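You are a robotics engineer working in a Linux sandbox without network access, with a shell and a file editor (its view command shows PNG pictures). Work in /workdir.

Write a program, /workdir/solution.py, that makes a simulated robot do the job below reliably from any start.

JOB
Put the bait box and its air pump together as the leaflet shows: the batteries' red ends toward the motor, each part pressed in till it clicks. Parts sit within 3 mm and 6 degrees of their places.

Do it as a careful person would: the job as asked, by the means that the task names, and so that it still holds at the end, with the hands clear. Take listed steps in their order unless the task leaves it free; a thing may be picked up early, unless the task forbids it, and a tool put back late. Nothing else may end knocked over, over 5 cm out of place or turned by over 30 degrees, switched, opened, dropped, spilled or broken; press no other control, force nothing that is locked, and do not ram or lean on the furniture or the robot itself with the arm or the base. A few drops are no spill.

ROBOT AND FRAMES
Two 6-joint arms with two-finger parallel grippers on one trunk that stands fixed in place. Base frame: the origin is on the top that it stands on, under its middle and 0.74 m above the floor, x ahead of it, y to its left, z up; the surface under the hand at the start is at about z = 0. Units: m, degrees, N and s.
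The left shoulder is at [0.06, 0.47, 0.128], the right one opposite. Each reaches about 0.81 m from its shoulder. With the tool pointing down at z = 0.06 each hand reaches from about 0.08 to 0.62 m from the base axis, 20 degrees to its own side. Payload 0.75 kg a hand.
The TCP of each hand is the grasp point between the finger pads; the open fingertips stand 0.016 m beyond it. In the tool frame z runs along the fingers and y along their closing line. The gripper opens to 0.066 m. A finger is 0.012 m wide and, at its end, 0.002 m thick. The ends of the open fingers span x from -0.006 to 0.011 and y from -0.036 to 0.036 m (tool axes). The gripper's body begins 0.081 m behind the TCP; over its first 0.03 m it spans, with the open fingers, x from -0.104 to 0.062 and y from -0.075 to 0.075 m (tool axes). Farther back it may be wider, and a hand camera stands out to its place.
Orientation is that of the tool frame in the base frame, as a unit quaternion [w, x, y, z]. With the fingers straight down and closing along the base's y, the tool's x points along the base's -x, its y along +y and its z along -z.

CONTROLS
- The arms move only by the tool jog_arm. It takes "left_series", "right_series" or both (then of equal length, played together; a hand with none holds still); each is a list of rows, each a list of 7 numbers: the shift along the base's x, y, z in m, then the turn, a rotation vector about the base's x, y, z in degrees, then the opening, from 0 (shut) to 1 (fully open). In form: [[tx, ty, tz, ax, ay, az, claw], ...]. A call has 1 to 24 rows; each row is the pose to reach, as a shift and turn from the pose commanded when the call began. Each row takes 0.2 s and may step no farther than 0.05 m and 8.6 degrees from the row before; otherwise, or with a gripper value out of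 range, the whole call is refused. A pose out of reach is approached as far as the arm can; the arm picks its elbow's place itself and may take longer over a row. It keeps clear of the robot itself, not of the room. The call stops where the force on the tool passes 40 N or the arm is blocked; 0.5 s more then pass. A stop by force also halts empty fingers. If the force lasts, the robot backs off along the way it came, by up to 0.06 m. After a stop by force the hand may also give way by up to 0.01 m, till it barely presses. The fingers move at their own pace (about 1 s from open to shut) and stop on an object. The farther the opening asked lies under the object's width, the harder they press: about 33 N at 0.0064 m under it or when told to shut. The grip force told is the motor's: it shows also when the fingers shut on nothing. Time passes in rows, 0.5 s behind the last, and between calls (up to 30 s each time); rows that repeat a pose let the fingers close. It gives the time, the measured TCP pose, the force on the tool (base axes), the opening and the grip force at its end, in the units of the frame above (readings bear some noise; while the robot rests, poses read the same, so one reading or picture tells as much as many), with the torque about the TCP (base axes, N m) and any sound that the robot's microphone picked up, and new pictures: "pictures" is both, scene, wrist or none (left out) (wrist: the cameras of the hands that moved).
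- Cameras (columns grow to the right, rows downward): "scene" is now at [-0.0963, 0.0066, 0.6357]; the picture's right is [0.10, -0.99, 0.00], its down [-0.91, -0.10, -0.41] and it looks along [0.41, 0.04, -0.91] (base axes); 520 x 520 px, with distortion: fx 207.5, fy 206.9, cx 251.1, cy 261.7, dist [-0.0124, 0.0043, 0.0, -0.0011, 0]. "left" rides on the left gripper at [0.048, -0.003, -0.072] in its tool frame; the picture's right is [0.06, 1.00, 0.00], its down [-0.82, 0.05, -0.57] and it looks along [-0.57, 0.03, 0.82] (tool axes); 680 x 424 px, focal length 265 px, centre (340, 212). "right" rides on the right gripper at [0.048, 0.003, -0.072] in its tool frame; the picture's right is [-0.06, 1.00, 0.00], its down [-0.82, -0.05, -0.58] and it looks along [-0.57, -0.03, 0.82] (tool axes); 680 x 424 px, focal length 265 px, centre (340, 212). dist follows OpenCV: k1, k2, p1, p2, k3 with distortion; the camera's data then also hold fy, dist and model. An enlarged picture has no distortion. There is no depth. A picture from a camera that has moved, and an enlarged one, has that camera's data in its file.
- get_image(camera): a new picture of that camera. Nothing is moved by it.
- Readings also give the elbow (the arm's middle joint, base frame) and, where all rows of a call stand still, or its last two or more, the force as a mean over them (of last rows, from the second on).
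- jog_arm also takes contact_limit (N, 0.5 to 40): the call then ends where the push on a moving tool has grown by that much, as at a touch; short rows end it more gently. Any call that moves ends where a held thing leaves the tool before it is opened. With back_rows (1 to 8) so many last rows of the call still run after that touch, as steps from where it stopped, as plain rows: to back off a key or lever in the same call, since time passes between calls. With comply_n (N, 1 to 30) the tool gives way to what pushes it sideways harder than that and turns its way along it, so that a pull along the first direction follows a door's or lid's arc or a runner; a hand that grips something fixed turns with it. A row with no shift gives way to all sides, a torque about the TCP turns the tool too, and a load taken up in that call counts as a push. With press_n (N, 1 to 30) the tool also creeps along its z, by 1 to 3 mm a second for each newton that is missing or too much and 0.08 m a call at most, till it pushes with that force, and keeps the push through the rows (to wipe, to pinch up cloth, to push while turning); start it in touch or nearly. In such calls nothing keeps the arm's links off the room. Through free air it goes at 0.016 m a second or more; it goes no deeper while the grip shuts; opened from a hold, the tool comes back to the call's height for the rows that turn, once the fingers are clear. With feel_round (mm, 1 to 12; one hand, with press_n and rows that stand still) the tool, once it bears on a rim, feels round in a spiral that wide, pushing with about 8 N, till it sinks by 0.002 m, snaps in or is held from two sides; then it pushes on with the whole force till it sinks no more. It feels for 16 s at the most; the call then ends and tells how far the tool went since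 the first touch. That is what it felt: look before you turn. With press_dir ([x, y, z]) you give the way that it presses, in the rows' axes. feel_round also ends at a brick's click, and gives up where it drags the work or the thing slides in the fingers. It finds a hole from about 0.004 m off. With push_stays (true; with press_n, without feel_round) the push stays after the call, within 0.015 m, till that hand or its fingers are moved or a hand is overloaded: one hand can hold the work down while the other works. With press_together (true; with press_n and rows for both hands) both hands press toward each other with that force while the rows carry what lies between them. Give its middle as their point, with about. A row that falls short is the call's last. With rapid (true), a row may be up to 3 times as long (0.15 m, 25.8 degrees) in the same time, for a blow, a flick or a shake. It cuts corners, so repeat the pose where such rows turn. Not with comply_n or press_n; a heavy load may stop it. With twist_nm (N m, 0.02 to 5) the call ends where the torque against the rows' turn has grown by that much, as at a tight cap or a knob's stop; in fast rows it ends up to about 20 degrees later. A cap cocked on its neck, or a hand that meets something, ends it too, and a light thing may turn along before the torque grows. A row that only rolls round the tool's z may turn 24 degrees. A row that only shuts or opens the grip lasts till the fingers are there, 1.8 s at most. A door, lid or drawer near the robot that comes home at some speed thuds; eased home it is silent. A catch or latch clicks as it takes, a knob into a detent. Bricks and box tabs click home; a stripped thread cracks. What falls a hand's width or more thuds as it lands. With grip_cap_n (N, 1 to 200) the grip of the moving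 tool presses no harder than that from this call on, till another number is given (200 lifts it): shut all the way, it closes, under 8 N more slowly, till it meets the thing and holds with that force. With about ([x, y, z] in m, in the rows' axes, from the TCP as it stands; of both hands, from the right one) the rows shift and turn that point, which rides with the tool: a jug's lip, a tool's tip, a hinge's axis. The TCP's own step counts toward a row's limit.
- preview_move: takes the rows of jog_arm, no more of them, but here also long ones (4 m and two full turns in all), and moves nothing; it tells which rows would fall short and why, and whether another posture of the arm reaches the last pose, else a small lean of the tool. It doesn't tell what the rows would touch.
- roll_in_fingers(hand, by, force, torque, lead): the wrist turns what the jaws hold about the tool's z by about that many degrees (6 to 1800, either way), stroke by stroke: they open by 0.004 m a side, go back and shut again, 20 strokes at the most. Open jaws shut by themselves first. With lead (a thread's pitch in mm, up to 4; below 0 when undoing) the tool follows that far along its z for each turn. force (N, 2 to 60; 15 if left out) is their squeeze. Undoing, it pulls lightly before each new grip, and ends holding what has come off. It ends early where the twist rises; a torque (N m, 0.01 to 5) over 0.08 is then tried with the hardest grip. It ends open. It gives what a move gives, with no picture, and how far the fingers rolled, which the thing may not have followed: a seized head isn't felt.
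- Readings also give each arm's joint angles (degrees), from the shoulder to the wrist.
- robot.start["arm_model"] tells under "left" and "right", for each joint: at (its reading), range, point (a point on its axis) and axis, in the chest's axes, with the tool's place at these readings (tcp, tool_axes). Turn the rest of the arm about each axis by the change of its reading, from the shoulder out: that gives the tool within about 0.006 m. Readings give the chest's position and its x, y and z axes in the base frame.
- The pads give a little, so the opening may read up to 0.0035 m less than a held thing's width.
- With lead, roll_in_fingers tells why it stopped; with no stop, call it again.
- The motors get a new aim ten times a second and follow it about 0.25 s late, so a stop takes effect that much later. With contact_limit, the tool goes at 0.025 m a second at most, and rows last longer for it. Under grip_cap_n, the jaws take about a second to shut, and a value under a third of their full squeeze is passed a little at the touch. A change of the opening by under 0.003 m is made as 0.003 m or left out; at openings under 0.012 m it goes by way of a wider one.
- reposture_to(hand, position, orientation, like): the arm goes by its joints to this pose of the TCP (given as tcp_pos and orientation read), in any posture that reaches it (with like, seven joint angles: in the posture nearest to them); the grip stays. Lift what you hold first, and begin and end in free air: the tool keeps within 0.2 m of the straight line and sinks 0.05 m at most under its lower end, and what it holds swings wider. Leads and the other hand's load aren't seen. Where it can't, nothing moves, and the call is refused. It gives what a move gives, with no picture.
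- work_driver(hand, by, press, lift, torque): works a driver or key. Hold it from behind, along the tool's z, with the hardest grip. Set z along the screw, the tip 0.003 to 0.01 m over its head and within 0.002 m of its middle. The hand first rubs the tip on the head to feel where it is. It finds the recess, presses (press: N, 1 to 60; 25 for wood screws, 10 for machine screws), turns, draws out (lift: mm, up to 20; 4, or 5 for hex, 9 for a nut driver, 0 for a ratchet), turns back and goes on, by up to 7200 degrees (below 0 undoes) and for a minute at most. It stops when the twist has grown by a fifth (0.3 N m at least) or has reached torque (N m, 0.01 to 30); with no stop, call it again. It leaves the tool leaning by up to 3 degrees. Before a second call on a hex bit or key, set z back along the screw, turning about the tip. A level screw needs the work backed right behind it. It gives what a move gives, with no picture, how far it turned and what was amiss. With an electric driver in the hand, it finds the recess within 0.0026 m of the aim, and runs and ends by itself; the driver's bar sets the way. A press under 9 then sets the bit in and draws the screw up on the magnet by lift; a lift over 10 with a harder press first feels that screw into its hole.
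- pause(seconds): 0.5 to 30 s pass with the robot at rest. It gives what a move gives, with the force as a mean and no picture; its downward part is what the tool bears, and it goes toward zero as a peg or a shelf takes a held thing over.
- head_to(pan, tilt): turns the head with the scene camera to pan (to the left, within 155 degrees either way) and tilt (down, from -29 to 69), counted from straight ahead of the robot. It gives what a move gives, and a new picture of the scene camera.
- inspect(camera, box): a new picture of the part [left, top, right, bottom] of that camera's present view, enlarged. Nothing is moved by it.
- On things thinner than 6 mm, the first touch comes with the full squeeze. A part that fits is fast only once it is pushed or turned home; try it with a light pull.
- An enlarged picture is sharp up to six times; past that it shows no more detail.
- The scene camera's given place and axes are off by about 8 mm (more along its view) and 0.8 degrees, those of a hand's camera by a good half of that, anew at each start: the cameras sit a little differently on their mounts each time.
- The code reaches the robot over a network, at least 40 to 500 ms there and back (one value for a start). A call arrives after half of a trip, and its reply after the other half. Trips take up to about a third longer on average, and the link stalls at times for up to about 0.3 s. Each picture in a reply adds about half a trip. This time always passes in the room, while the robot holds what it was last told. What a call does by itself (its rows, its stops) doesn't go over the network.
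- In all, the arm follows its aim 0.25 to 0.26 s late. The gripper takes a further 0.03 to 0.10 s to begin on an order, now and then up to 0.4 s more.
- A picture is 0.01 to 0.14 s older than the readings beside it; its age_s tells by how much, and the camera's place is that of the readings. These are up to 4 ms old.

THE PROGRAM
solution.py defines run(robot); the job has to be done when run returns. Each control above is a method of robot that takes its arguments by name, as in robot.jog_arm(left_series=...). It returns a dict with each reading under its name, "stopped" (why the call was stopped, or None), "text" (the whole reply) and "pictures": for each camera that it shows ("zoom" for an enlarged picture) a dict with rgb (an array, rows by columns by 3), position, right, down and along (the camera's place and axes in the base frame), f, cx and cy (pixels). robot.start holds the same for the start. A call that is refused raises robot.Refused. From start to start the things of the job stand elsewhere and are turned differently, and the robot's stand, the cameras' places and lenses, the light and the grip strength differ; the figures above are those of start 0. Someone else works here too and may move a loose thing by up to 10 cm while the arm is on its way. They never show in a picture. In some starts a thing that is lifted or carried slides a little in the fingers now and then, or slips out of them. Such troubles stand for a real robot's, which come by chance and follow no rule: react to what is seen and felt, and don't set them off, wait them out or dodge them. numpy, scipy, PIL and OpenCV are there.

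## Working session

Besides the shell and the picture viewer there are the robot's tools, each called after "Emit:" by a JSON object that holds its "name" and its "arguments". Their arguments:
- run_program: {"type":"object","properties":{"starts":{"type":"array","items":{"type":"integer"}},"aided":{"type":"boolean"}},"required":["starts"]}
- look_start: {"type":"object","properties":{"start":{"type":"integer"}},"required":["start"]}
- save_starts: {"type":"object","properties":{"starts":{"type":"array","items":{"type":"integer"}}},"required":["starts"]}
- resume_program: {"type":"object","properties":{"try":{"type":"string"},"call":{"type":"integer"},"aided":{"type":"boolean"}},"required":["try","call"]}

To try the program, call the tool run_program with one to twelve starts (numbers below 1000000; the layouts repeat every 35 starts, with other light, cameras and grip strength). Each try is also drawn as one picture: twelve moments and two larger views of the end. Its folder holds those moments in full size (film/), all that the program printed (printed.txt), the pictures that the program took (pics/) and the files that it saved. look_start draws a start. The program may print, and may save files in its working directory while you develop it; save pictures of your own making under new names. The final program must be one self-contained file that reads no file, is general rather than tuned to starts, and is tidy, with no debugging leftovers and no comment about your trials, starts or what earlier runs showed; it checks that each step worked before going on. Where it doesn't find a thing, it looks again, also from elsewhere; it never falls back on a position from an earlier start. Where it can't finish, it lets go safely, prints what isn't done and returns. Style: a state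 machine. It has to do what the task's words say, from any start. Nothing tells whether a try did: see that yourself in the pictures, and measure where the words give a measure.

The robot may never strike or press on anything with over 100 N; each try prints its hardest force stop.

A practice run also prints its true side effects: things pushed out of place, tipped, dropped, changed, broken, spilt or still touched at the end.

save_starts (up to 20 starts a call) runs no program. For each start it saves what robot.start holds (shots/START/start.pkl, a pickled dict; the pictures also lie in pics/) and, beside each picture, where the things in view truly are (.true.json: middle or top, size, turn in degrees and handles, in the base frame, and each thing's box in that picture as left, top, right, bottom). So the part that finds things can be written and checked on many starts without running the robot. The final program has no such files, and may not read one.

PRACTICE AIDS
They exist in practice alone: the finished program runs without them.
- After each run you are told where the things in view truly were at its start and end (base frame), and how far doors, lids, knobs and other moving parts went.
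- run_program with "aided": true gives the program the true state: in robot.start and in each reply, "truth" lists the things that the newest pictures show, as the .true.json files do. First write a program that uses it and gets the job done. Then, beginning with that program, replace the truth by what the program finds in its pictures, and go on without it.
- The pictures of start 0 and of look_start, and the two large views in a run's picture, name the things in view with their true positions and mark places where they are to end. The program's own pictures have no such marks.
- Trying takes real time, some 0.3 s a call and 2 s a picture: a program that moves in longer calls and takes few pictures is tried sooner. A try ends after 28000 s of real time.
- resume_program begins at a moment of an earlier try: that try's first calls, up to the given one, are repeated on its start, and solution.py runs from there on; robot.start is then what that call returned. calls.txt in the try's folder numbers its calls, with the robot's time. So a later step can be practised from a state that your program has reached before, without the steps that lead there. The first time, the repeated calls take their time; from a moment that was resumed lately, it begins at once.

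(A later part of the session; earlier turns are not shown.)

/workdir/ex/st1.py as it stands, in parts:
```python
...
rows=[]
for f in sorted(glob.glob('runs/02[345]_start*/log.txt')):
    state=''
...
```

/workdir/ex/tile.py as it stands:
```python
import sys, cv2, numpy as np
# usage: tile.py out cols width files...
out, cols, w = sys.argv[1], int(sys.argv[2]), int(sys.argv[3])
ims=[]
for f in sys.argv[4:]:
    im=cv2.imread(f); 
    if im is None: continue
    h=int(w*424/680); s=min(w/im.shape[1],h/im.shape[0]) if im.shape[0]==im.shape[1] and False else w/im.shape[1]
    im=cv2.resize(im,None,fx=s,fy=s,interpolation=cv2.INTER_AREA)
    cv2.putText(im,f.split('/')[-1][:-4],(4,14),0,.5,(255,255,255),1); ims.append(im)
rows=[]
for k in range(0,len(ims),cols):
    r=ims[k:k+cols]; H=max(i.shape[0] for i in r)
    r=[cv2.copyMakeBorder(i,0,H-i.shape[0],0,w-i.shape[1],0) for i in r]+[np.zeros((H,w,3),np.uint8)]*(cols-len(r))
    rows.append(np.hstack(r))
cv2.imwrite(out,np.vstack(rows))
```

View /workdir/v/a.png

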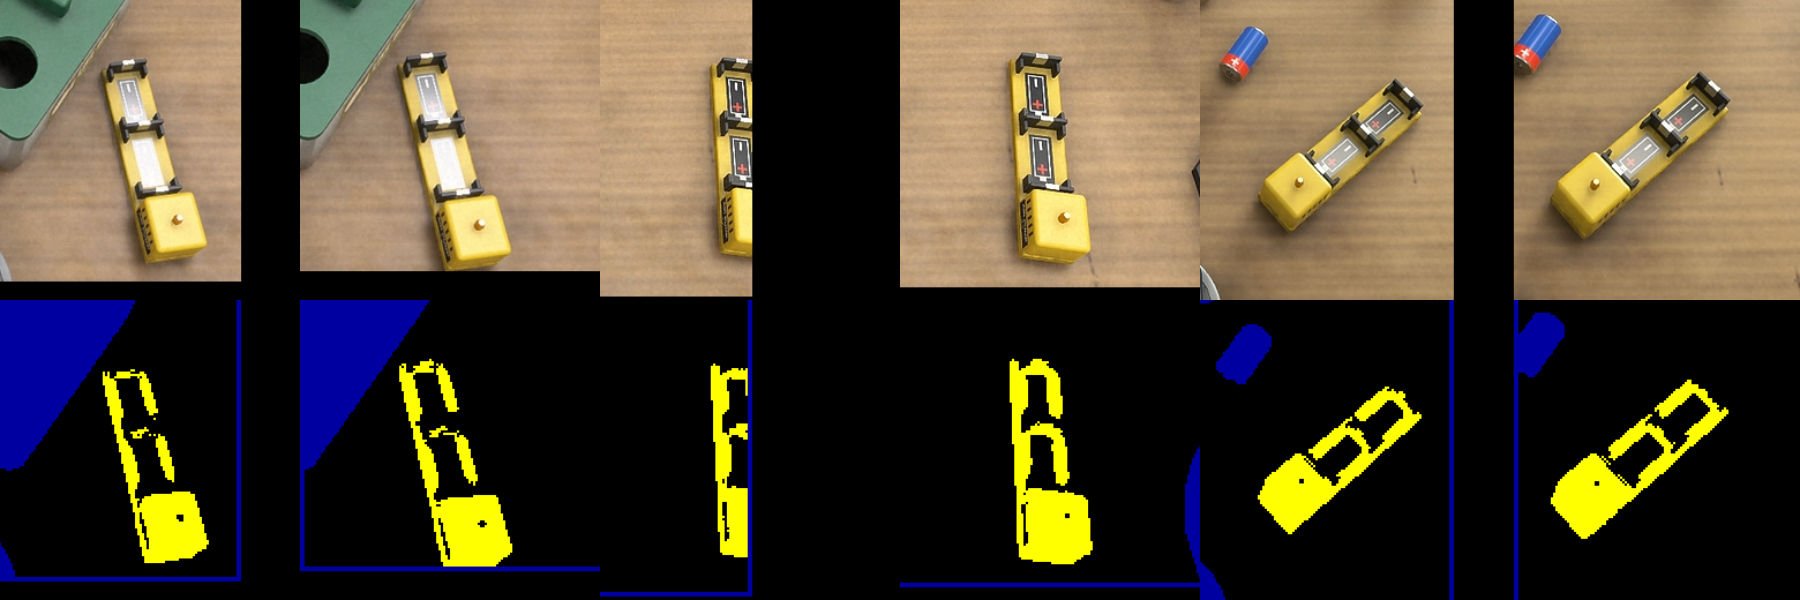

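```bash
cd /workdir && cat src/f_arm.py; for f in runs/0{2,3}*/log.txt; do awk -v f=$f '/^==/{s=$2" "$3} /TROUBLE/{print f, s, $0}' $f; done | grep -iv "caught on" | sed 's/runs\///; s/\/log.txt//' | cut -c1-150
```

```text
# ---------------------------------------------------------------- the robot

OPEN = 0.066
UNEXPLAINED = spread(0.7 * MM, 0.2 * DEG)
SHAKEN = spread(3 * MM, 1 * DEG)
AS_LENGTH = np.array([1, 1, 1, 0.2, 0.2, 0.2])
PLAY = np.array([0.09, 0.62, 0.28, 0.15, 0.16, 0.14]) * DEG
STIFFNESS = np.array([350, 350, 350, 55, 55, 55])
SINK_STEP = 2 * MM
STAND_OFF = pose(-0.07 * Z)


class Trouble(Exception):
    """A step did not go as planned."""


class OutOfReach(Trouble):
    """A move fell short, or the robot foresaw that it would."""


def quaternion_pose(position, wxyz):
    return pose(position, Rotation.from_quat(np.roll(wxyz, -1)).as_matrix())


class Arm:
    """One arm with its gripper and camera. Goals are true poses; the belief turns them into readings."""

    def __init__(self, rig, side):
        self.rig, self.side, start = rig, side, rig.robot.start
        self.kinematics = Kinematics(start['arm_model'][side], np.array(start['chest position']))
        doubts = [spread(2.5 * MM, (0.4 + 0.6 * Z) * DEG)]
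        doubts += [spread(0.3 * MM, (0.1 + offset * axis) * DEG)
                   for offset, axis in zip((0.6, 0.6, 3.5, 3.5, 3.5), Kinematics.AXES[1:])]
        self.joints = []
        for place, doubt in zip(self.kinematics.places, doubts):
            self.joints.append(Link(rig.belief, self.joints[-1] if self.joints else None, place, doubt))
        self.tool = Link(rig.belief, self.joints[-1], pose(), UNEXPLAINED)
        self.reading = quaternion_pose(self.read('tcp_pos'), self.read('orientation'))
        mount = inverse(self.reading) @ camera_frame(start['pictures'][side])
        self.camera = Camera(rig.belief, self.tool, mount, spread(3.5 * MM, 0.5 * DEG))
        self.opening, self.load, self.angles = OPEN, None, None
        self.slack, self.strain, self.shunned = 0 * PLAY, 0 * PLAY, []
        self.track()

    def read(self, name):
        return self.rig.readings[f'{self.side}_{name}']

    def track(self):
        """Follow the readings. What the joint errors don't explain is forgotten as the hand moves on."""
        reading = quaternion_pose(self.read('tcp_pos'), self.read('orientation'))
        memory = np.exp(-norm(difference(reading, self.reading) * AS_LENGTH) / 0.15)
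        self.reading, self.angles = reading, self.kinematics.solve(reading)[0]
        for joint, axis, angle in zip(self.joints, Kinematics.AXES, self.angles):
            joint.motion = pose(axes=turn(axis * angle))
        self.tool.place = nudged(pose(), memory * difference(self.tool.place, pose()))
        self.tool.fade(memory)
        self.tool.loosen((1 - memory ** 2) * UNEXPLAINED)

    def links_at(self, angles):
        """The true frames of the links at these joint readings."""
        return chain([joint.place for joint in self.joints], angles)

    def fingers(self, opening=None):
        opening = self.read('grip_width') if opening is None else opening
        return [Finger(side, opening) for side in (1, -1)]

    def bodies(self):
        """A rough model of the arm, for what it hides in a picture."""
        width = self.read('grip_width') / MM / 2
        pieces = ((-8, 12), 7, (-4, 16)), ((-18, 18), 16, (-30, -4)), ((-28, 30), 27, (-76, -30))
        fingers = [block(ROBOT, xs, (side * width, side * (width + thickness)), zs)
                   for side in (1, -1) for xs, thickness, zs in pieces]
        hand = Body('hand', [*HAND, *fingers, block(ROBOT, (-112, -55), (-26, 26), (-138, -81))], self.tool.frame)
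        beam = [block(ROBOT, (-45, 45), (-45, 45), (-40, 335))]
        return [hand, *(Body('arm', beam, self.joints[k].frame) for k in (1, 2))]

    def posture_for(self, goal):
        """The joint readings at which the tool truly is at the goal."""
        reading = goal
        for _ in range(4):
            reading = reading @ inverse(self.links_at(self.kinematics.solve(reading)[0])[-1] @ self.tool.place) @ goal
        return self.kinematics.solve(reading)[0]

    def rows(self, frames, origin):
        """Rows of a jog, whose rotation vectors run on past a half turn."""
        steps = np.array([difference(frame, origin) for frame in frames])
        for before, vector in zip(steps[:, 3:], steps[1:, 3:]):
            vector[:] = min(vector, vector - 2 * np.pi * unit(vector), key=lambda choice: norm(choice - before))
        return [[*map(float, step / (1, 1, 1, DEG, DEG, DEG)), self.opening / OPEN] for step in steps]

    def drive(self, postures, push=None):
        """Pass through joint postures, taking up each joint's play wherever it turns round.

        With a push, the soft joints are wound up so that the tool bears straight down with that force.
        """
        frames, last = [self.kinematics.tool(self.angles + self.slack + self.strain)], self.angles
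        for posture in postures:
            self.slack, last = np.clip(self.slack + 5 * (posture - last), -PLAY, PLAY), posture
            command = posture + self.slack - (push or 0) * self.kinematics.levers(posture) / STIFFNESS
            frames += line(frames[-1], self.kinematics.tool(command), 0.045, 8 * DEG)
        for first in range(1, len(frames), 20):
            rows = self.rows(frames[first:first + 20], frames[first - 1])
            reply = self.rig.call('jog_arm', **{f'{self.side}_series': rows})
            if reply['stopped'] or 'out of reach' in reply['text']:
                self.slack, self.strain = 0 * PLAY, 0 * PLAY
                kind = Trouble if reply['stopped'] else OutOfReach
                raise kind(f'the {self.side} arm {reply["stopped"] or "fell short"}')
        self.strain = 0 * PLAY if push is None else command - self.angles - self.slack

    def reaches(self, postures):
        """Whether the robot would let the arm pass through these postures."""
        picks = np.unique(np.linspace(0, len(postures) - 1, 24).astype(int))
        rows = self.rows([self.kinematics.tool(postures[k]) for k in picks], self.reading)
        return 'fall short' not in self.rig.call('preview_move', **{f'{self.side}_series': rows})['text']

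    def move(self, goal, pace=0.02):
        """Go along a straight line."""
        frames = line(self.reading, self.kinematics.tool(self.posture_for(goal)), pace, 5 * DEG)
        self.drive(self.kinematics.solve(np.array(frames))[0])

    def settle(self, goal, sideways=0.6 * MM, upright=2 * MM, angle=0.5 * DEG):
        """Work against the joints' friction till the hand is at the goal."""
        for _ in range(7):
            error = difference(goal, self.tool.frame)
            if norm(error[:2]) < sideways and abs(error[2]) < upright and norm(error[3:]) < angle:
                return
            self.move(goal, pace=0.012)
            if goal[2, 3] < self.tool.frame[2, 3] - 3 * MM and self.read('force')[2] > 15:
                raise Trouble(f'the {self.side} hand met something')

    def sink(self, goal, limit, beyond=0.0):
        """Go down the vertical through the goal, pushing harder where held up, and unload again.

        It ends at a click, at the limit of force, or that far beyond the goal; it tells whether it clicked.
        """
        push, clicks = 0.0, self.rig.clicks
        for _ in range(120):
            height = self.tool.frame[2, 3] - goal[2, 3]
            if self.rig.clicks > clicks or height < -beyond or push > limit + 2 or self.read('force')[2] > 36:
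                break
            self.drive([self.posture_for(shifted(goal, (height - SINK_STEP) * Z))], min(push, limit))
            missing = self.tool.frame[2, 3] - goal[2, 3] - height + SINK_STEP
            push = max(push + min(1.3 * missing / (self.kinematics.levers(self.angles) ** 2 / STIFFNESS).sum(), 3.5), 0)
        self.drive([self.angles] * 2)
        return self.rig.clicks > clicks

    def grip(self, opening):
        self.opening = float(np.clip(opening, 0, OPEN))
        self.drive([self.angles])

    def withdraw(self):
        """Draw the hand back along its fingers, as far as the arm's reach allows."""
        with suppress(OutOfReach):
            self.move(self.tool.frame @ STAND_OFF)


class Rig:
    """The robot, its latest readings and the belief."""

    def __init__(self, robot):
        self.robot, self.readings, self.belief = robot, dict(robot.start), Belief()
        self.arms = [Arm(self, side) for side in ('left', 'right')]
        self.scene = Camera(self.belief, None, pose(), EXACT)
        self.clicks = 0

    def call(self, control, **arguments):
        try:
            reply = getattr(self.robot, control)(**arguments)
        except self.robot.Refused as refusal:
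            raise Trouble(f'{control} was refused: {refusal}') from refusal
        self.readings.update(reply)
        self.clicks += any(sound in str(reply.get('heard')) for sound in ('snap', 'click'))
        for arm in self.arms:
            arm.track()
        return reply

    def turn_head(self, pan, tilt):
        picture = self.call('head_to', pan=pan, tilt=tilt)['pictures']['scene']
        self.scene.hang(None, camera_frame(picture), spread(10 * MM, 0.8 * DEG))
        self.overview = View(picture, self.scene)
        self.overview.balance()

    def hand_view(self, arm):
        view = View(self.call('get_image', camera=arm.side)['pictures'][arm.side], arm.camera)
        view.robot = [body for other in self.arms if other is not arm for body in other.bodies()]
        for finger in arm.fingers():
            for hull in finger.hulls:
                view.mask(carry(arm.tool.frame, hull))
        return view

    def scene_view(self, points, margin=8):
        """An enlarged scene picture that covers these points."""
        self.overview.frame = self.scene.frame
        pixels, size = self.overview.project(points)[0], self.overview.size
        half = np.clip(np.ptp(pixels, axis=0).max() / 2 + margin, size.min() / 12, size.min() / 2)
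        centre = np.clip((pixels.min(0) + pixels.max(0)) / 2, half, size - half)
        box = [int(value) for value in np.r_[centre - half, centre + half]]
        view = View(self.call('inspect', camera='scene', box=box)['pictures']['zoom'], self.scene)
        view.robot = [body for arm in self.arms for body in arm.bodies()]
        return view

    def measure(self, link, body, view, others, share=0.6, search=True, again=True):
        """Fit a body that rides on a link to a view, and learn from the fit if it is a good one.

        Returns whether the body is there, or None if the view shows too little of it, or too poorly, to tell.
        """
        view.frame, pivot = view.camera.frame, body.frame[:3, 3]
        slopes = link.slopes(pivot) - view.camera.slopes(pivot)
        covariance = slopes @ self.belief.covariance @ slopes.T + spread(0.2 * MM, 0.12 * DEG)
        covariance[:3, :3] += np.outer(pivot - view.eye, pivot - view.eye) * 0.005 ** 2
        edges = visible_edges(view, [body], others)
        if len(edges.points) < 8:
            return None
        doubt = np.mean(norm(edges.slopes(pivot) @ np.linalg.cholesky(covariance)) / edges.projected()[2])
        needed = 0.02 + 6 * doubt * search
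        if edges.extent * share < needed:
            return None
        prior = np.linalg.inv(covariance)
        result = fit([body], body.frame, prior, [view], others, search)
        step = difference(result.frame, body.frame)
        surprising = step @ prior @ step > 30
        if result.share < share or result.length < needed:
            return False
        if result.share < 0.8 and norm(step[:3]) > 0.007:
            return None
        if surprising and again and result.share > 0.88 and result.length > 0.2:
            for arm in self.arms:
                arm.tool.loosen(SHAKEN)
            return self.measure(link, body, view, others, share, search, again=False)
        if surprising:
            return False
        if again and norm(step * AS_LENGTH) > 0.012:
            # After a long step the slopes are out of date: learn from the view only when they have been taken anew.
            self.belief.correct(slopes, prior, step, 0 * result.evidence)
            return self.measure(link, body.at(link.frame), view, others, share, search, again=False)
        self.belief.correct(slopes, prior, step, result.evidence)
        view.frame = view.camera.frame
        return True
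020_start35 CARRY battery   TROUBLE dropped on purpose
020_start35 CARRY pipe   TROUBLE dropped on purpose
020_start37 TAKE battery   TROUBLE the right arm would fall short
020_start37 CARRY battery   TROUBLE dropped on purpose
020_start37 CARRY pipe   TROUBLE dropped on purpose
020_start39 TAKE battery   TROUBLE the battery has moved
020_start39 CARRY battery   TROUBLE dropped on purpose
020_start39 CARRY pipe   TROUBLE dropped on purpose
020_start41 TAKE lid   TROUBLE the left arm stopped in row 5 (left hand): the held thing left the tool; the commanded pose is now the measured one
020_start41 CARRY battery   TROUBLE dropped on purpose
020_start41 CARRY pipe   TROUBLE dropped on purpose
020_start41 CARRY pipe   TROUBLE there is no place to lay the pipe down
020_start41 CARRY pipe   TROUBLE there is no place to lay the pipe down
020_start41 CARRY pipe   TROUBLE there is no place to lay the pipe down
020_start41 CARRY pipe   TROUBLE there is no place to lay the pipe down
020_start41 CARRY pipe   TROUBLE there is no place to lay the pipe down
020_start41 CARRY pipe   TROUBLE there is no place to lay the pipe down
020_start41 CARRY pipe   TROUBLE there is no place to lay the pipe down
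020_start41 CARRY pipe   TROUBLE there is no place to lay the pipe down
020_start41 CARRY pipe   TROUBLE there is no place to lay the pipe down
020_start41 CARRY pipe   TROUBLE there is no place to lay the pipe down
020_start42 CARRY battery   TROUBLE dropped on purpose
020_start42 CARRY pipe   TROUBLE dropped on purpose
020_start44 CARRY battery   TROUBLE dropped on purpose
020_start44 CARRY pipe   TROUBLE dropped on purpose
020_start46 CARRY battery   TROUBLE dropped on purpose
020_start46 CARRY pipe   TROUBLE dropped on purpose
020_start46 CARRY pipe   TROUBLE there is no place to lay the pipe down
020_start46 CARRY pipe   TROUBLE there is no place to lay the pipe down
020_start46 CARRY pipe   TROUBLE there is no place to lay the pipe down
020_start46 CARRY pipe   TROUBLE there is no place to lay the pipe down
020_start46 CARRY pipe   TROUBLE there is no place to lay the pipe down
020_start48 CARRY battery   TROUBLE dropped on purpose
020_start48 CARRY pipe   TROUBLE dropped on purpose
020_start48 CARRY pipe   TROUBLE there is no place to lay the pipe down
020_start48 CARRY pipe   TROUBLE there is no place to lay the pipe down
020_start48 CARRY pipe   TROUBLE there is no place to lay the pipe down
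020_start48 CARRY pipe   TROUBLE there is no place to lay the pipe down
020_start48 CARRY pipe   TROUBLE there is no place to lay the pipe down
020_start48 CARRY pipe   TROUBLE there is no place to lay the pipe down
020_start48 CARRY pipe   TROUBLE there is no place to lay the pipe down
020_start48 CARRY pipe   TROUBLE there is no place to lay the pipe down
020_start48 CARRY pipe   TROUBLE there is no place to lay the pipe down
020_start48 CARRY pipe   TROUBLE there is no place to lay the pipe down
020_start48 CARRY pipe   TROUBLE there is no place to lay the pipe down
020_start48 CARRY pipe   TROUBLE there is no place to lay the pipe down
020_start48 CARRY pipe   TROUBLE there is no place to lay the pipe down
020_start48 CARRY pipe   TROUBLE there is no place to lay the pipe down
020_start48 CARRY pipe   TROUBLE there is no place to lay the pipe down
020_start48 TAKE pipe   TROUBLE the left arm stopped in row 9 (left hand): the held thing left the tool; the commanded pose is now the measured one
020_start48 CARRY pipe   TROUBLE there is no place to lay the pipe down
020_start48 CARRY pipe   TROUBLE there is no place to lay the pipe down
020_start48 CARRY pipe   TROUBLE there is no place to lay the pipe down
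020_start48 CARRY pipe   TROUBLE there is no place to lay the pipe down
020_start48 CARRY pipe   TROUBLE there is no place to lay the pipe down
020_start48 CARRY pipe   TROUBLE there is no place to lay the pipe down
020_start48 CARRY pipe   TROUBLE there is no place to lay the pipe down
020_start48 CARRY pipe   TROUBLE there is no place to lay the pipe down
020_start48 CARRY pipe   TROUBLE there is no place to lay the pipe down
020_start48 CARRY pipe   TROUBLE there is no place to lay the pipe down
020_start48 CARRY pipe   TROUBLE there is no place to lay the pipe down
020_start48 CARRY pipe   TROUBLE there is no place to lay the pipe down
020_start48 CARRY pipe   TROUBLE there is no place to lay the pipe down
020_start48 CARRY pipe   TROUBLE there is no place to lay the pipe down
020_start48 CARRY pipe   TROUBLE there is no place to lay the pipe down
020_start48 CARRY pipe   TROUBLE there is no place to lay the pipe down
020_start48 CARRY pipe   TROUBLE there is no place to lay the pipe down
020_start48 CARRY pipe   TROUBLE there is no place to lay the pipe down
020_start48 CARRY pipe   TROUBLE there is no place to lay the pipe down
020_start48 CARRY pipe   TROUBLE there is no place to lay the pipe down
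021_start35 CARRY lid   TROUBLE dropped on purpose
021_start35 CARRY pipe   TROUBLE dropped on purpose
021_start37 CARRY pump   TROUBLE dropped on purpose
021_start37 TAKE battery   TROUBLE the right arm would fall short
021_start37 CARRY pipe   TROUBLE dropped on purpose
021_start39 CARRY lid   TROUBLE dropped on purpose
021_start41 TAKE lid   TROUBLE the left arm stopped in row 5 (left hand): the held thing left the tool; the commanded pose is now the measured one
021_start41 TAKE battery   TROUBLE the left arm stopped in row 5 (left hand): the held thing left the tool; the commanded pose is now the measured one
021_start41 CARRY cover   TROUBLE dropped on purpose
021_start41 CARRY pipe   TROUBLE dropped on purpose
021_start42 CARRY cover   TROUBLE dropped on purpose
021_start42 CARRY pipe   TROUBLE dropped on purpose
021_start44 CARRY pump   TROUBLE dropped on purpose
021_start44 CARRY pipe   TROUBLE dropped on purpose
021_start46 CARRY lid   TROUBLE dropped on purpose
021_start46 CARRY pipe   TROUBLE dropped on purpose
021_start48 SET_DOWN box   TROUBLE the left hand met something
021_start48 RECOVER box   TROUBLE the left arm stopped in row 1 (left hand): the force on the tool passed its limit at 46 N (the readings are from aft
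021_start48 CARRY pipe   TROUBLE dropped on purpose
021_start48 PRESS pipe   TROUBLE the left arm stopped in row 1 (left hand): the force on the tool passed its limit at 40 N (the readings are from afte
021_start48 CARRY plug   TROUBLE dropped on purpose
022_start36 TAKE battery   TROUBLE the battery has moved
022_start38 TAKE box   TROUBLE the box has moved
022_start38 CARRY battery   TROUBLE the left arm would fall short
022_start45 CARRY pump   TROUBLE the right arm stopped in row 8 (right hand): the held thing left the tool; the commanded pose is now the measured one
023_start71 INSERT pipe   TROUBLE the pipe is not seen in the hand
023_start71 INSERT pipe   TROUBLE the pipe is not seen in the hand
023_start71 CARRY pipe   TROUBLE there is no place to lay the pipe down
023_start71 CARRY pipe   TROUBLE there is no place to lay the pipe down
023_start71 CARRY pipe   TROUBLE there is no place to lay the pipe down
023_start71 TAKE pipe   TROUBLE the pipe has moved
023_start72 TAKE pump   TROUBLE the right arm stopped in row 5 (right hand): the held thing left the tool; the commanded pose is now the measured one
023_start72 TAKE battery   TROUBLE the right arm would fall short
023_start76 TAKE pump   TROUBLE the right arm stopped in row 5 (right hand): the held thing left the tool; the commanded pose is now the measured one
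023_start77 TAKE plug   TROUBLE the fingers missed the plug
023_start80 TAKE plug   TROUBLE the plug has moved
024_start84 TAKE battery   TROUBLE the left arm stopped in row 5 (left hand): the held thing left the tool; the commanded pose is now the measured one
024_start85 TAKE lid   TROUBLE the lid has moved
024_start85 TAKE pump   TROUBLE the right arm would fall short
024_start88 TAKE lid   TROUBLE the lid has moved
024_start90 TAKE battery   TROUBLE the left arm would fall short
024_start91 CARRY battery   TROUBLE the right arm stopped in row 5 (right hand): the held thing left the tool; the commanded pose is now the measured 
024_start91 TAKE battery   TROUBLE the right arm stopped in row 5 (right hand): the held thing left the tool; the commanded pose is now the measured o
025_start106 TAKE battery   TROUBLE the left arm stopped in row 5 (left hand): the held thing left the tool; the commanded pose is now the measured on
025_start106 CARRY battery   TROUBLE the left arm stopped in row 11 (left hand): the held thing left the tool; the commanded pose is now the measured 
025_start108 PUSH battery   TROUBLE the right arm fell short
025_start108 INSERT battery   TROUBLE the left arm fell short
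025_start109 TAKE battery   TROUBLE the right arm stopped in row 5 (right hand): the held thing left the tool; the commanded pose is now the measured 
025_start110 CARRY lid   TROUBLE the left arm stopped in row 4 (left hand): the held thing left the tool; the commanded pose is now the measured one
025_start110 TAKE box   TROUBLE the right arm stopped in row 5 (right hand): the held thing left the tool; the commanded pose is now the measured one
025_start112 CARRY lid   TROUBLE the left arm stopped in row 10 (left hand): the held thing left the tool; the commanded pose is now the measured one
025_start114 TAKE battery   TROUBLE the battery has moved
025_start92 TAKE pump   TROUBLE the pump has moved
025_start92 CARRY pipe   TROUBLE the right arm would fall short
025_start94 TAKE battery   TROUBLE the right arm stopped in row 5 (right hand): the held thing left the tool; the commanded pose is now the measured o
026_start118 TAKE battery   TROUBLE the battery has moved
026_start120 TAKE battery   TROUBLE the right arm stopped in row 5 (right hand): the held thing left the tool; the commanded pose is now the measured 
026_start120 TAKE battery   TROUBLE the right arm stopped in row 5 (right hand): the held thing left the tool; the commanded pose is now the measured 
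026_start123 TAKE pump   TROUBLE the pump has moved
026_start125 TAKE battery   TROUBLE the left arm would fall short
029_start126 CARRY pump   TROUBLE the right arm stopped in row 8 (right hand): the held thing left the tool; the commanded pose is now the measured on
029_start140 CARRY lid   TROUBLE the left arm stopped in row 4 (left hand): the held thing left the tool; the commanded pose is now the measured one
029_start143 CARRY battery   TROUBLE the left arm would fall short
030_start146 TAKE lid   TROUBLE the lid has moved
030_start146 TAKE pump   TROUBLE the right arm stopped in row 5 (right hand): the held thing left the tool; the commanded pose is now the measured one
030_start146 TAKE battery   TROUBLE the left arm stopped in row 5 (left hand): the held thing left the tool; the commanded pose is now the measured on
030_start147 TAKE lid   TROUBLE the left arm stopped in row 5 (left hand): the held thing left the tool; the commanded pose is now the measured one
030_start147 TAKE lid   TROUBLE the left arm stopped in row 5 (left hand): the held thing left the tool; the commanded pose is now the measured one
030_start147 TAKE battery   TROUBLE the left arm stopped in row 5 (left hand): the held thing left the tool; the commanded pose is now the measured on
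030_start148 CARRY pump   TROUBLE the left arm stopped in row 7 (left hand): the held thing left the tool; the commanded pose is now the measured one
030_start148 TAKE battery   TROUBLE the right arm stopped in row 5 (right hand): the held thing left the tool; the commanded pose is now the measured 
030_start149 TAKE lid   TROUBLE the lid has moved
030_start153 TAKE lid   TROUBLE the lid has moved
030_start155 TAKE pump   TROUBLE the right arm would fall short
030_start156 INSERT pipe   TROUBLE the box is not where it was
030_start156 TAKE pipe   TROUBLE the right arm would fall short
031_start149 TAKE pump   TROUBLE the right arm stopped in row 5 (right hand): the held thing left the tool; the commanded pose is now the measured one
031_start158 CARRY battery   TROUBLE the right arm stopped in row 6 (right hand): the held thing left the tool; the commanded pose is now the measured
031_start160 TAKE battery   TROUBLE the left arm fell short
031_start160 TAKE battery   TROUBLE the left arm fell short
031_start162 TAKE box   TROUBLE the left arm stopped in row 5 (left hand): the held thing left the tool; the commanded pose is now the measured one
031_start162 CARRY pump   TROUBLE the left arm stopped in row 4 (left hand): the held thing left the tool; the commanded pose is now the measured one
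031_start162 TAKE pump   TROUBLE the left arm would fall short
```

```bash
cd /workdir && ls runs/032_start25 | head; cat runs/032_start25/printed.txt | head -20; python3 ex/tile.py v/a.png 3 600 runs/032_start25/pics/184_zoom.png runs/032_start25/pics/186_zoom.png runs/032_start25/pics/247_zoom.png runs/032_start25/pics/180_left.png runs/032_start25/pics/221_right.png; cat runs/032_start25/pics/186_zoom.json; ls runs/032_start25/pics | sed -n '60,200p' | tr '\n' ' '
```

```text
calls.txt
film
film.png
pics
printed.txt
solution.py
Not clicked in: pump, battery, battery, cover, pipe, plug. Last trouble: no hand can bring the pump to its place.
{"position": [-0.0857, 0.0, 0.6449], "right": [0.0007, -1.0, 0.0], "down": [-0.849, -0.0006, -0.5285], "along": [0.5285, 0.0004, -0.849], "f": 685.5, "cx": -61.6, "cy": 239.2, "age_s": 0.038}122_right.png 123_zoom.json 123_zoom.png 127_right.json 127_right.png 128_zoom.json 128_zoom.png 134_right.json 134_right.png 135_zoom.json 135_zoom.png 139_right.json 139_right.png 141_zoom.json 141_zoom.png 156_right.json 156_right.png 157_zoom.json 157_zoom.png 164_left.json 164_left.png 165_zoom.json 165_zoom.png 169_left.json 169_left.png 170_zoom.json 170_zoom.png 180_left.json 180_left.png 184_zoom.json 184_zoom.png 185_zoom.json 185_zoom.png 186_zoom.json 186_zoom.png 190_left.json 190_left.png 193_left.json 193_left.png 197_left.json 197_left.png 200_left.json 200_left.png 203_left.json 203_left.png 207_left.json 207_left.png 210_left.json 210_left.png 213_left.json 213_left.png 218_right.json 218_right.png 221_right.json 221_right.png 225_right.json 225_right.png 228_right.json 228_right.png 232_right.json 232_right.png 235_right.json 235_right.png 238_right.json 238_right.png 242_right.json 242_right.png 243_right.json 243_right.png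 245_zoom.json 245_zoom.png 246_zoom.json 246_zoom.png 247_zoom.json 247_zoom.png 250_left.json 250_left.png 254_left.json 254_left.png 257_left.json 257_left.png 260_left.json 260_left.png 264_left.json 264_left.png 267_left.json 267_left.png 270_left.json 270_left.png 274_left.json 274_left.png 278_right.json 278_right.png 281_right.json 281_right.png 285_right.json 285_right.png 288_right.json 288_right.png 291_right.json 291_right.png 294_right.json 294_right.png 298_right.json 298_right.png 301_right.json 301_right.png 302_right.json 302_right.png 304_zoom.json 304_zoom.png 305_zoom.json 305_zoom.png 306_zoom.json 306_zoom.png 310_left.json 310_left.png 313_left.json 313_left.png 316_left.json 316_left.png 319_left.json 319_left.png 320_zoom.json 320_zoom.png 
```

View /workdir/v/a.png

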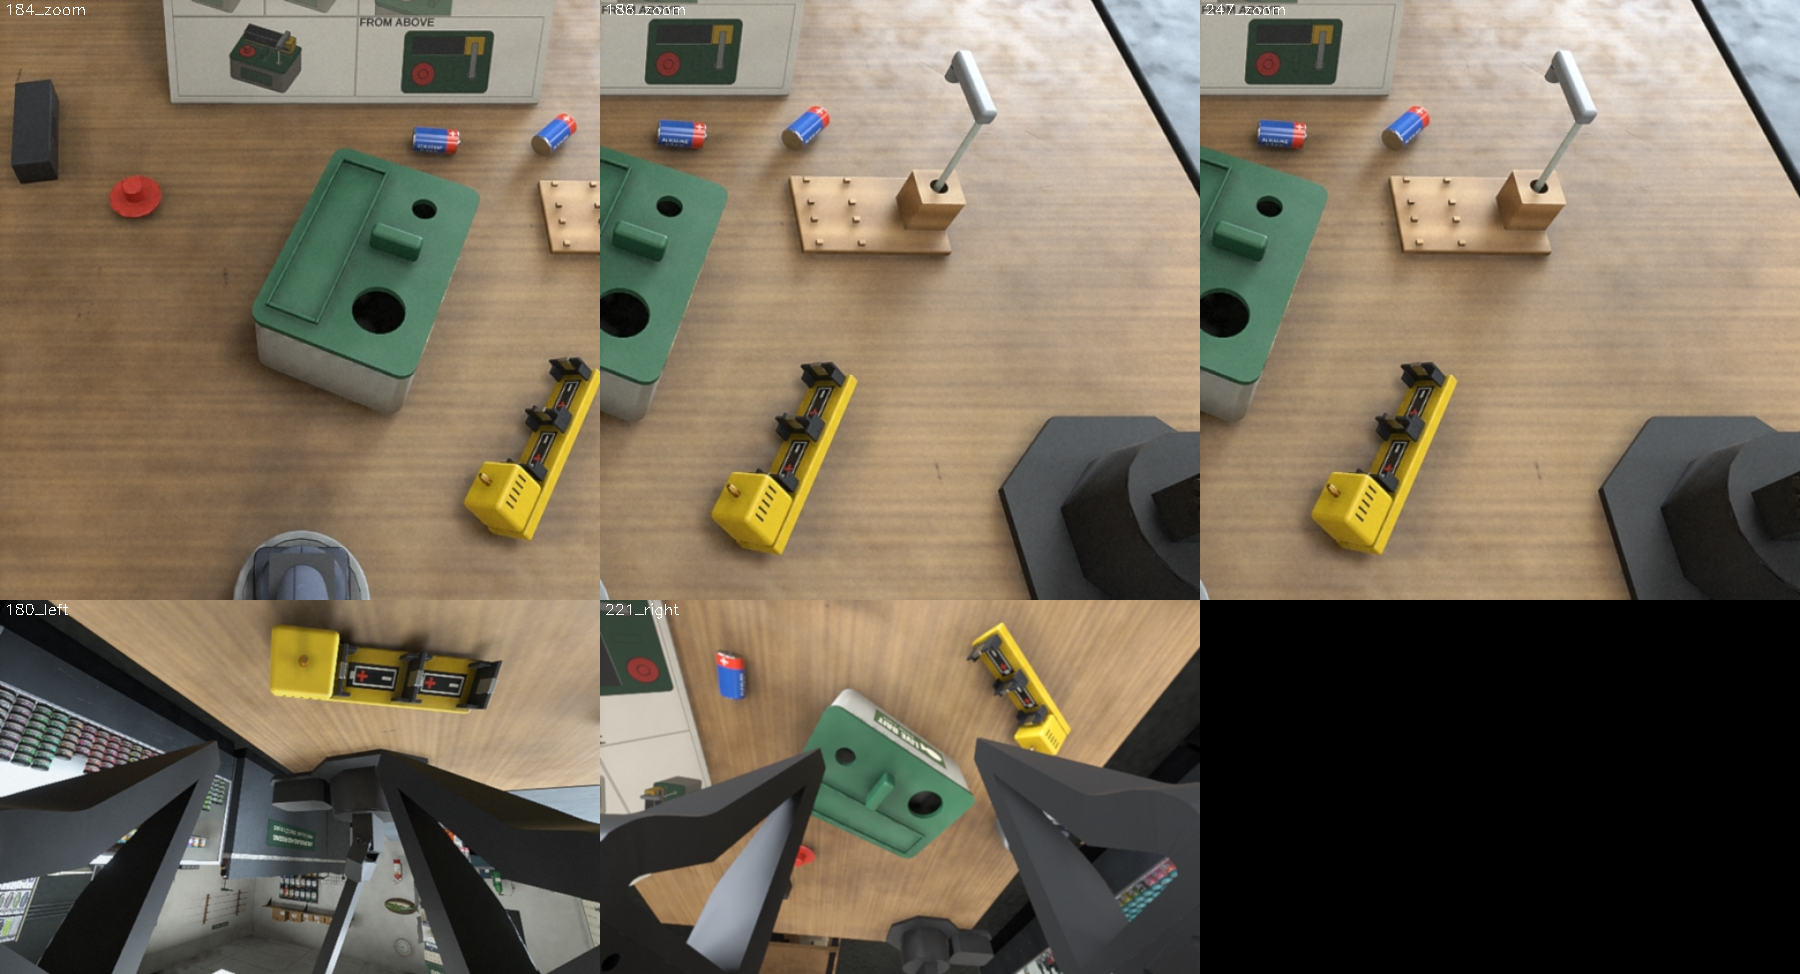

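```bash
cd /workdir && cat src/a_geom.py ex/sub.py; ls ex; sed -n 95,155p src/e_kin.py
```

```text
"""Assemble the aerated bait box in the leaflet's order: lid, pump, batteries, cover, air pipe, hatch plug.

The parts are found by fitting their outlines to the pictures. One filter keeps their poses together with the errors of
the arms and the cameras, so that every picture corrects all of them. The class Job at the end is the state machine.
"""
import itertools
from collections import Counter
from contextlib import suppress
from dataclasses import dataclass, field, replace
from enum import Enum

import cv2
import numpy as np
from scipy.linalg import block_diag
from scipy.spatial.transform import Rotation

MM = 0.001
DEG = np.pi / 180
X, Y, Z = np.eye(3)


# ---------------------------------------------------------------- rigid motions

def turn(vector):
    """Rotation matrix of a rotation vector in radians."""
    return cv2.Rodrigues(np.asarray(vector, float))[0]


def turn_vector(matrix):
    return Rotation.from_matrix(matrix).as_rotvec()


def pose(position=(0, 0, 0), axes=None):
    result = np.eye(4)
    result[:3, 3] = position
    if axes is not None:
        result[:3, :3] = axes
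    return result


def inverse(frame):
    return pose(-frame[:3, :3].T @ frame[:3, 3], frame[:3, :3].T)


def carry(frame, points):
    """The points as a frame carries them, or as each of many frames does."""
    moved = np.asarray(points, float) @ np.swapaxes(frame[..., :3, :3], -1, -2)
    return moved + (frame[:3, 3] if frame.ndim == 2 else frame[..., None, :3, 3])


def shifted(frame, shift):
    return pose(frame[:3, 3] + shift, frame[:3, :3])


def nudged(frame, step):
    """The frame shifted by step[:3] and turned about its own origin by step[3:]."""
    return pose(frame[:3, 3] + step[:3], turn(step[3:]) @ frame[:3, :3])


def difference(frame, origin):
    """The step that nudges origin onto frame."""
    return np.r_[frame[:3, 3] - origin[:3, 3], turn_vector(frame[:3, :3] @ origin[:3, :3].T)]


def line(first, last, shift, angle):
    """Frames from after the first up to the last, no farther apart than a shift and an angle."""
    step = difference(last, first)
    count = int(max(norm(step[:3]) / shift, norm(step[3:]) / angle)) + 1
    return [nudged(first, step * (k + 1) / count) for k in range(count)]


def turned(frames, yaws=range(0, 360, 15)):
    """Each of the frames turned about the vertical by each of the angles, in degrees."""
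    return [pose(axes=turn(yaw * DEG * Z)) @ frame for frame in frames for yaw in yaws]


def norm(vector):
    return np.linalg.norm(vector, axis=-1)


def unit(vector):
    return vector / np.maximum(norm(vector), 1e-12)[..., None]


def spread(shift, rotation):
    """Covariance of a pose from its standard deviations along and about the axes."""
    return np.diag(np.r_[np.broadcast_to(shift, 3), np.broadcast_to(rotation, 3)] ** 2.0)

def sub(path, *pairs):
    path='/workdir/'+path; s=open(path).read()
    for a,b in pairs:
        if a not in s: print('!!! NOT FOUND in',path,':',a[:90]); continue
        s=s.replace(a,b)
    open(path,'w').write(s)
def cut(path, first, last, new):
    path='/workdir/'+path; s=open(path).read(); a=s.index(first); b=s.index(last,a) if last else len(s)
    open(path,'w').write(s[:a]+new+s[b:])
base.py
cols.py
dev.py
dims.py
drop.py
drop2.py
e1.py
e10.py
e11.py
e12.py
e13.py
e2.py
e3.py
e4.py
e5.py
e6.py
e7.py
e8.py
e9.py
ends.py
force.py
hook.py
lg.sh
lint.py
lookouts.py
lookouts2.py
old_kin.py
opt.py
pipeerr.py
plan3.py
plan4.py
plan_test.py
plan_test2.py
r1.py
reach.py
rev.py
snap.py
st1.py
stall.py
sub.py
t1.py
t10.py
t11.py
t12.py
t13.py
t14.py
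t15.py
t16.py
t17.py
t18.py
t19.py
t2.py
t20.py
t21.py
t22.py
t3.py
t30.py
t31.py
t32.py
t33.py
t4.py
t40.py
t41.py
t42.py
t43.py
t44.py
t45.py
t46.py
t47.py
t48.py
t49.py
t5.py
t50.py
t51.py
t52.py
t53.py
t54.py
t55.py
t56.py
t57.py
t58.py
t59.py
t6.py
t60.py
t7.py
t8.py
t9.py
tile.py
up.py
up2.py
# ---------------------------------------------------------------- arm kinematics

DOWN = np.diag([-1.0, 1.0, -1.0])


def pointing(yaw, pitch=0.0):
    """Tool axes: fingers down, then leaned by pitch about the closing line, then turned by yaw."""
    return turn(yaw * Z) @ turn(-pitch * Y) @ DOWN


def chain(places, angles):
    """The frames of an arm's six links, the last of which is the tool's."""
    steps = [place @ pose(axes=turn(axis * angle)) for place, axis, angle in zip(places, Kinematics.AXES, angles)]
    return list(itertools.accumulate(steps, np.matmul))


class Kinematics:
    """The ideal arm: swing, shoulder, elbow, forearm roll, wrist pitch and spin, sized by the robot's own model."""
    AXES = (Z, Y, Y, Z, Y, Z)

    def __init__(self, model, chest):
        joints = [0, 1, 3, 4, 5, 6]
        shoulder, elbow, wrist = np.array(model['point'])[[1, 3, 5]]
        self.shoulder = shoulder + chest
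        self.upper, self.fore, self.hand = norm(np.diff([shoulder, elbow, wrist, model['tcp']], axis=0))
        outward = np.cross(model['axis'][1], Z)
        crank = np.arctan2((elbow - shoulder) @ outward, (elbow - shoulder)[2]) - model['at'][1] * DEG
        self.limits = np.radians(model['range'])[joints] + crank * np.c_[[0, 1, -1, 0, 0, 0]]
        self.places = [pose(self.shoulder), *(pose(length * Z) for length in (0, self.upper, self.fore, 0, self.hand))]

    def tool(self, angles):
        return chain(self.places, angles)[-1]

    def levers(self, angles):
        """How fast the tool rises as each joint turns."""
        links = chain(self.places, angles)
        return np.array([np.cross(link[:3, :3] @ axis, links[-1][:3, 3] - link[:3, 3])[2]
                         for link, axis in zip(links, self.AXES)])

    def solve(self, tools):
        """Joint angles for tool poses, elbow up and wrist unflipped, and the reach that the arm has to spare."""
        fingers, closing = tools[..., :3, 2], tools[..., :3, 1]
        wrist = tools[..., :3, 3] - self.hand * fingers - self.shoulder
        swing, flat, span = np.arctan2(wrist[..., 1], wrist[..., 0]), norm(wrist[..., :2]), norm(wrist)
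        lift = np.arccos(np.clip((self.upper ** 2 + span ** 2 - self.fore ** 2) / (2 * self.upper * span), -1, 1))
        bend = np.arccos(np.clip((span ** 2 - self.upper ** 2 - self.fore ** 2) / (2 * self.upper * self.fore), -1, 1))
        upper = np.arctan2(flat, wrist[..., 2]) - lift
        across = np.stack([-np.sin(swing), np.cos(swing), 0 * swing], -1)
        along = np.stack([np.sin(upper + bend) * np.cos(swing), np.sin(upper + bend) * np.sin(swing),
                          np.cos(upper + bend)], -1)
        hinge = unit(np.cross(along, fingers))
        roll = np.arctan2((np.cross(across, hinge) * along).sum(-1), (across * hinge).sum(-1))
        spin = np.arctan2((np.cross(hinge, closing) * fingers).sum(-1), (hinge * closing).sum(-1))
        pitch = np.arccos(np.clip((along * fingers).sum(-1), -1, 1))
        return np.stack([swing, upper, bend, roll, pitch, spin], -1), self.upper + self.fore - span

    def forearm(self, tools):
        """Where the elbow and the wrist are at these tool poses."""
        swing, upper = np.moveaxis(self.solve(tools)[0][..., :2], -1, 0)
        way = np.stack([np.sin(upper) * np.cos(swing), np.sin(upper) * np.sin(swing), np.cos(upper)], -1)
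        return self.shoulder + self.upper * way, tools[..., :3, 3] - self.hand * tools[..., :3, 2]
```

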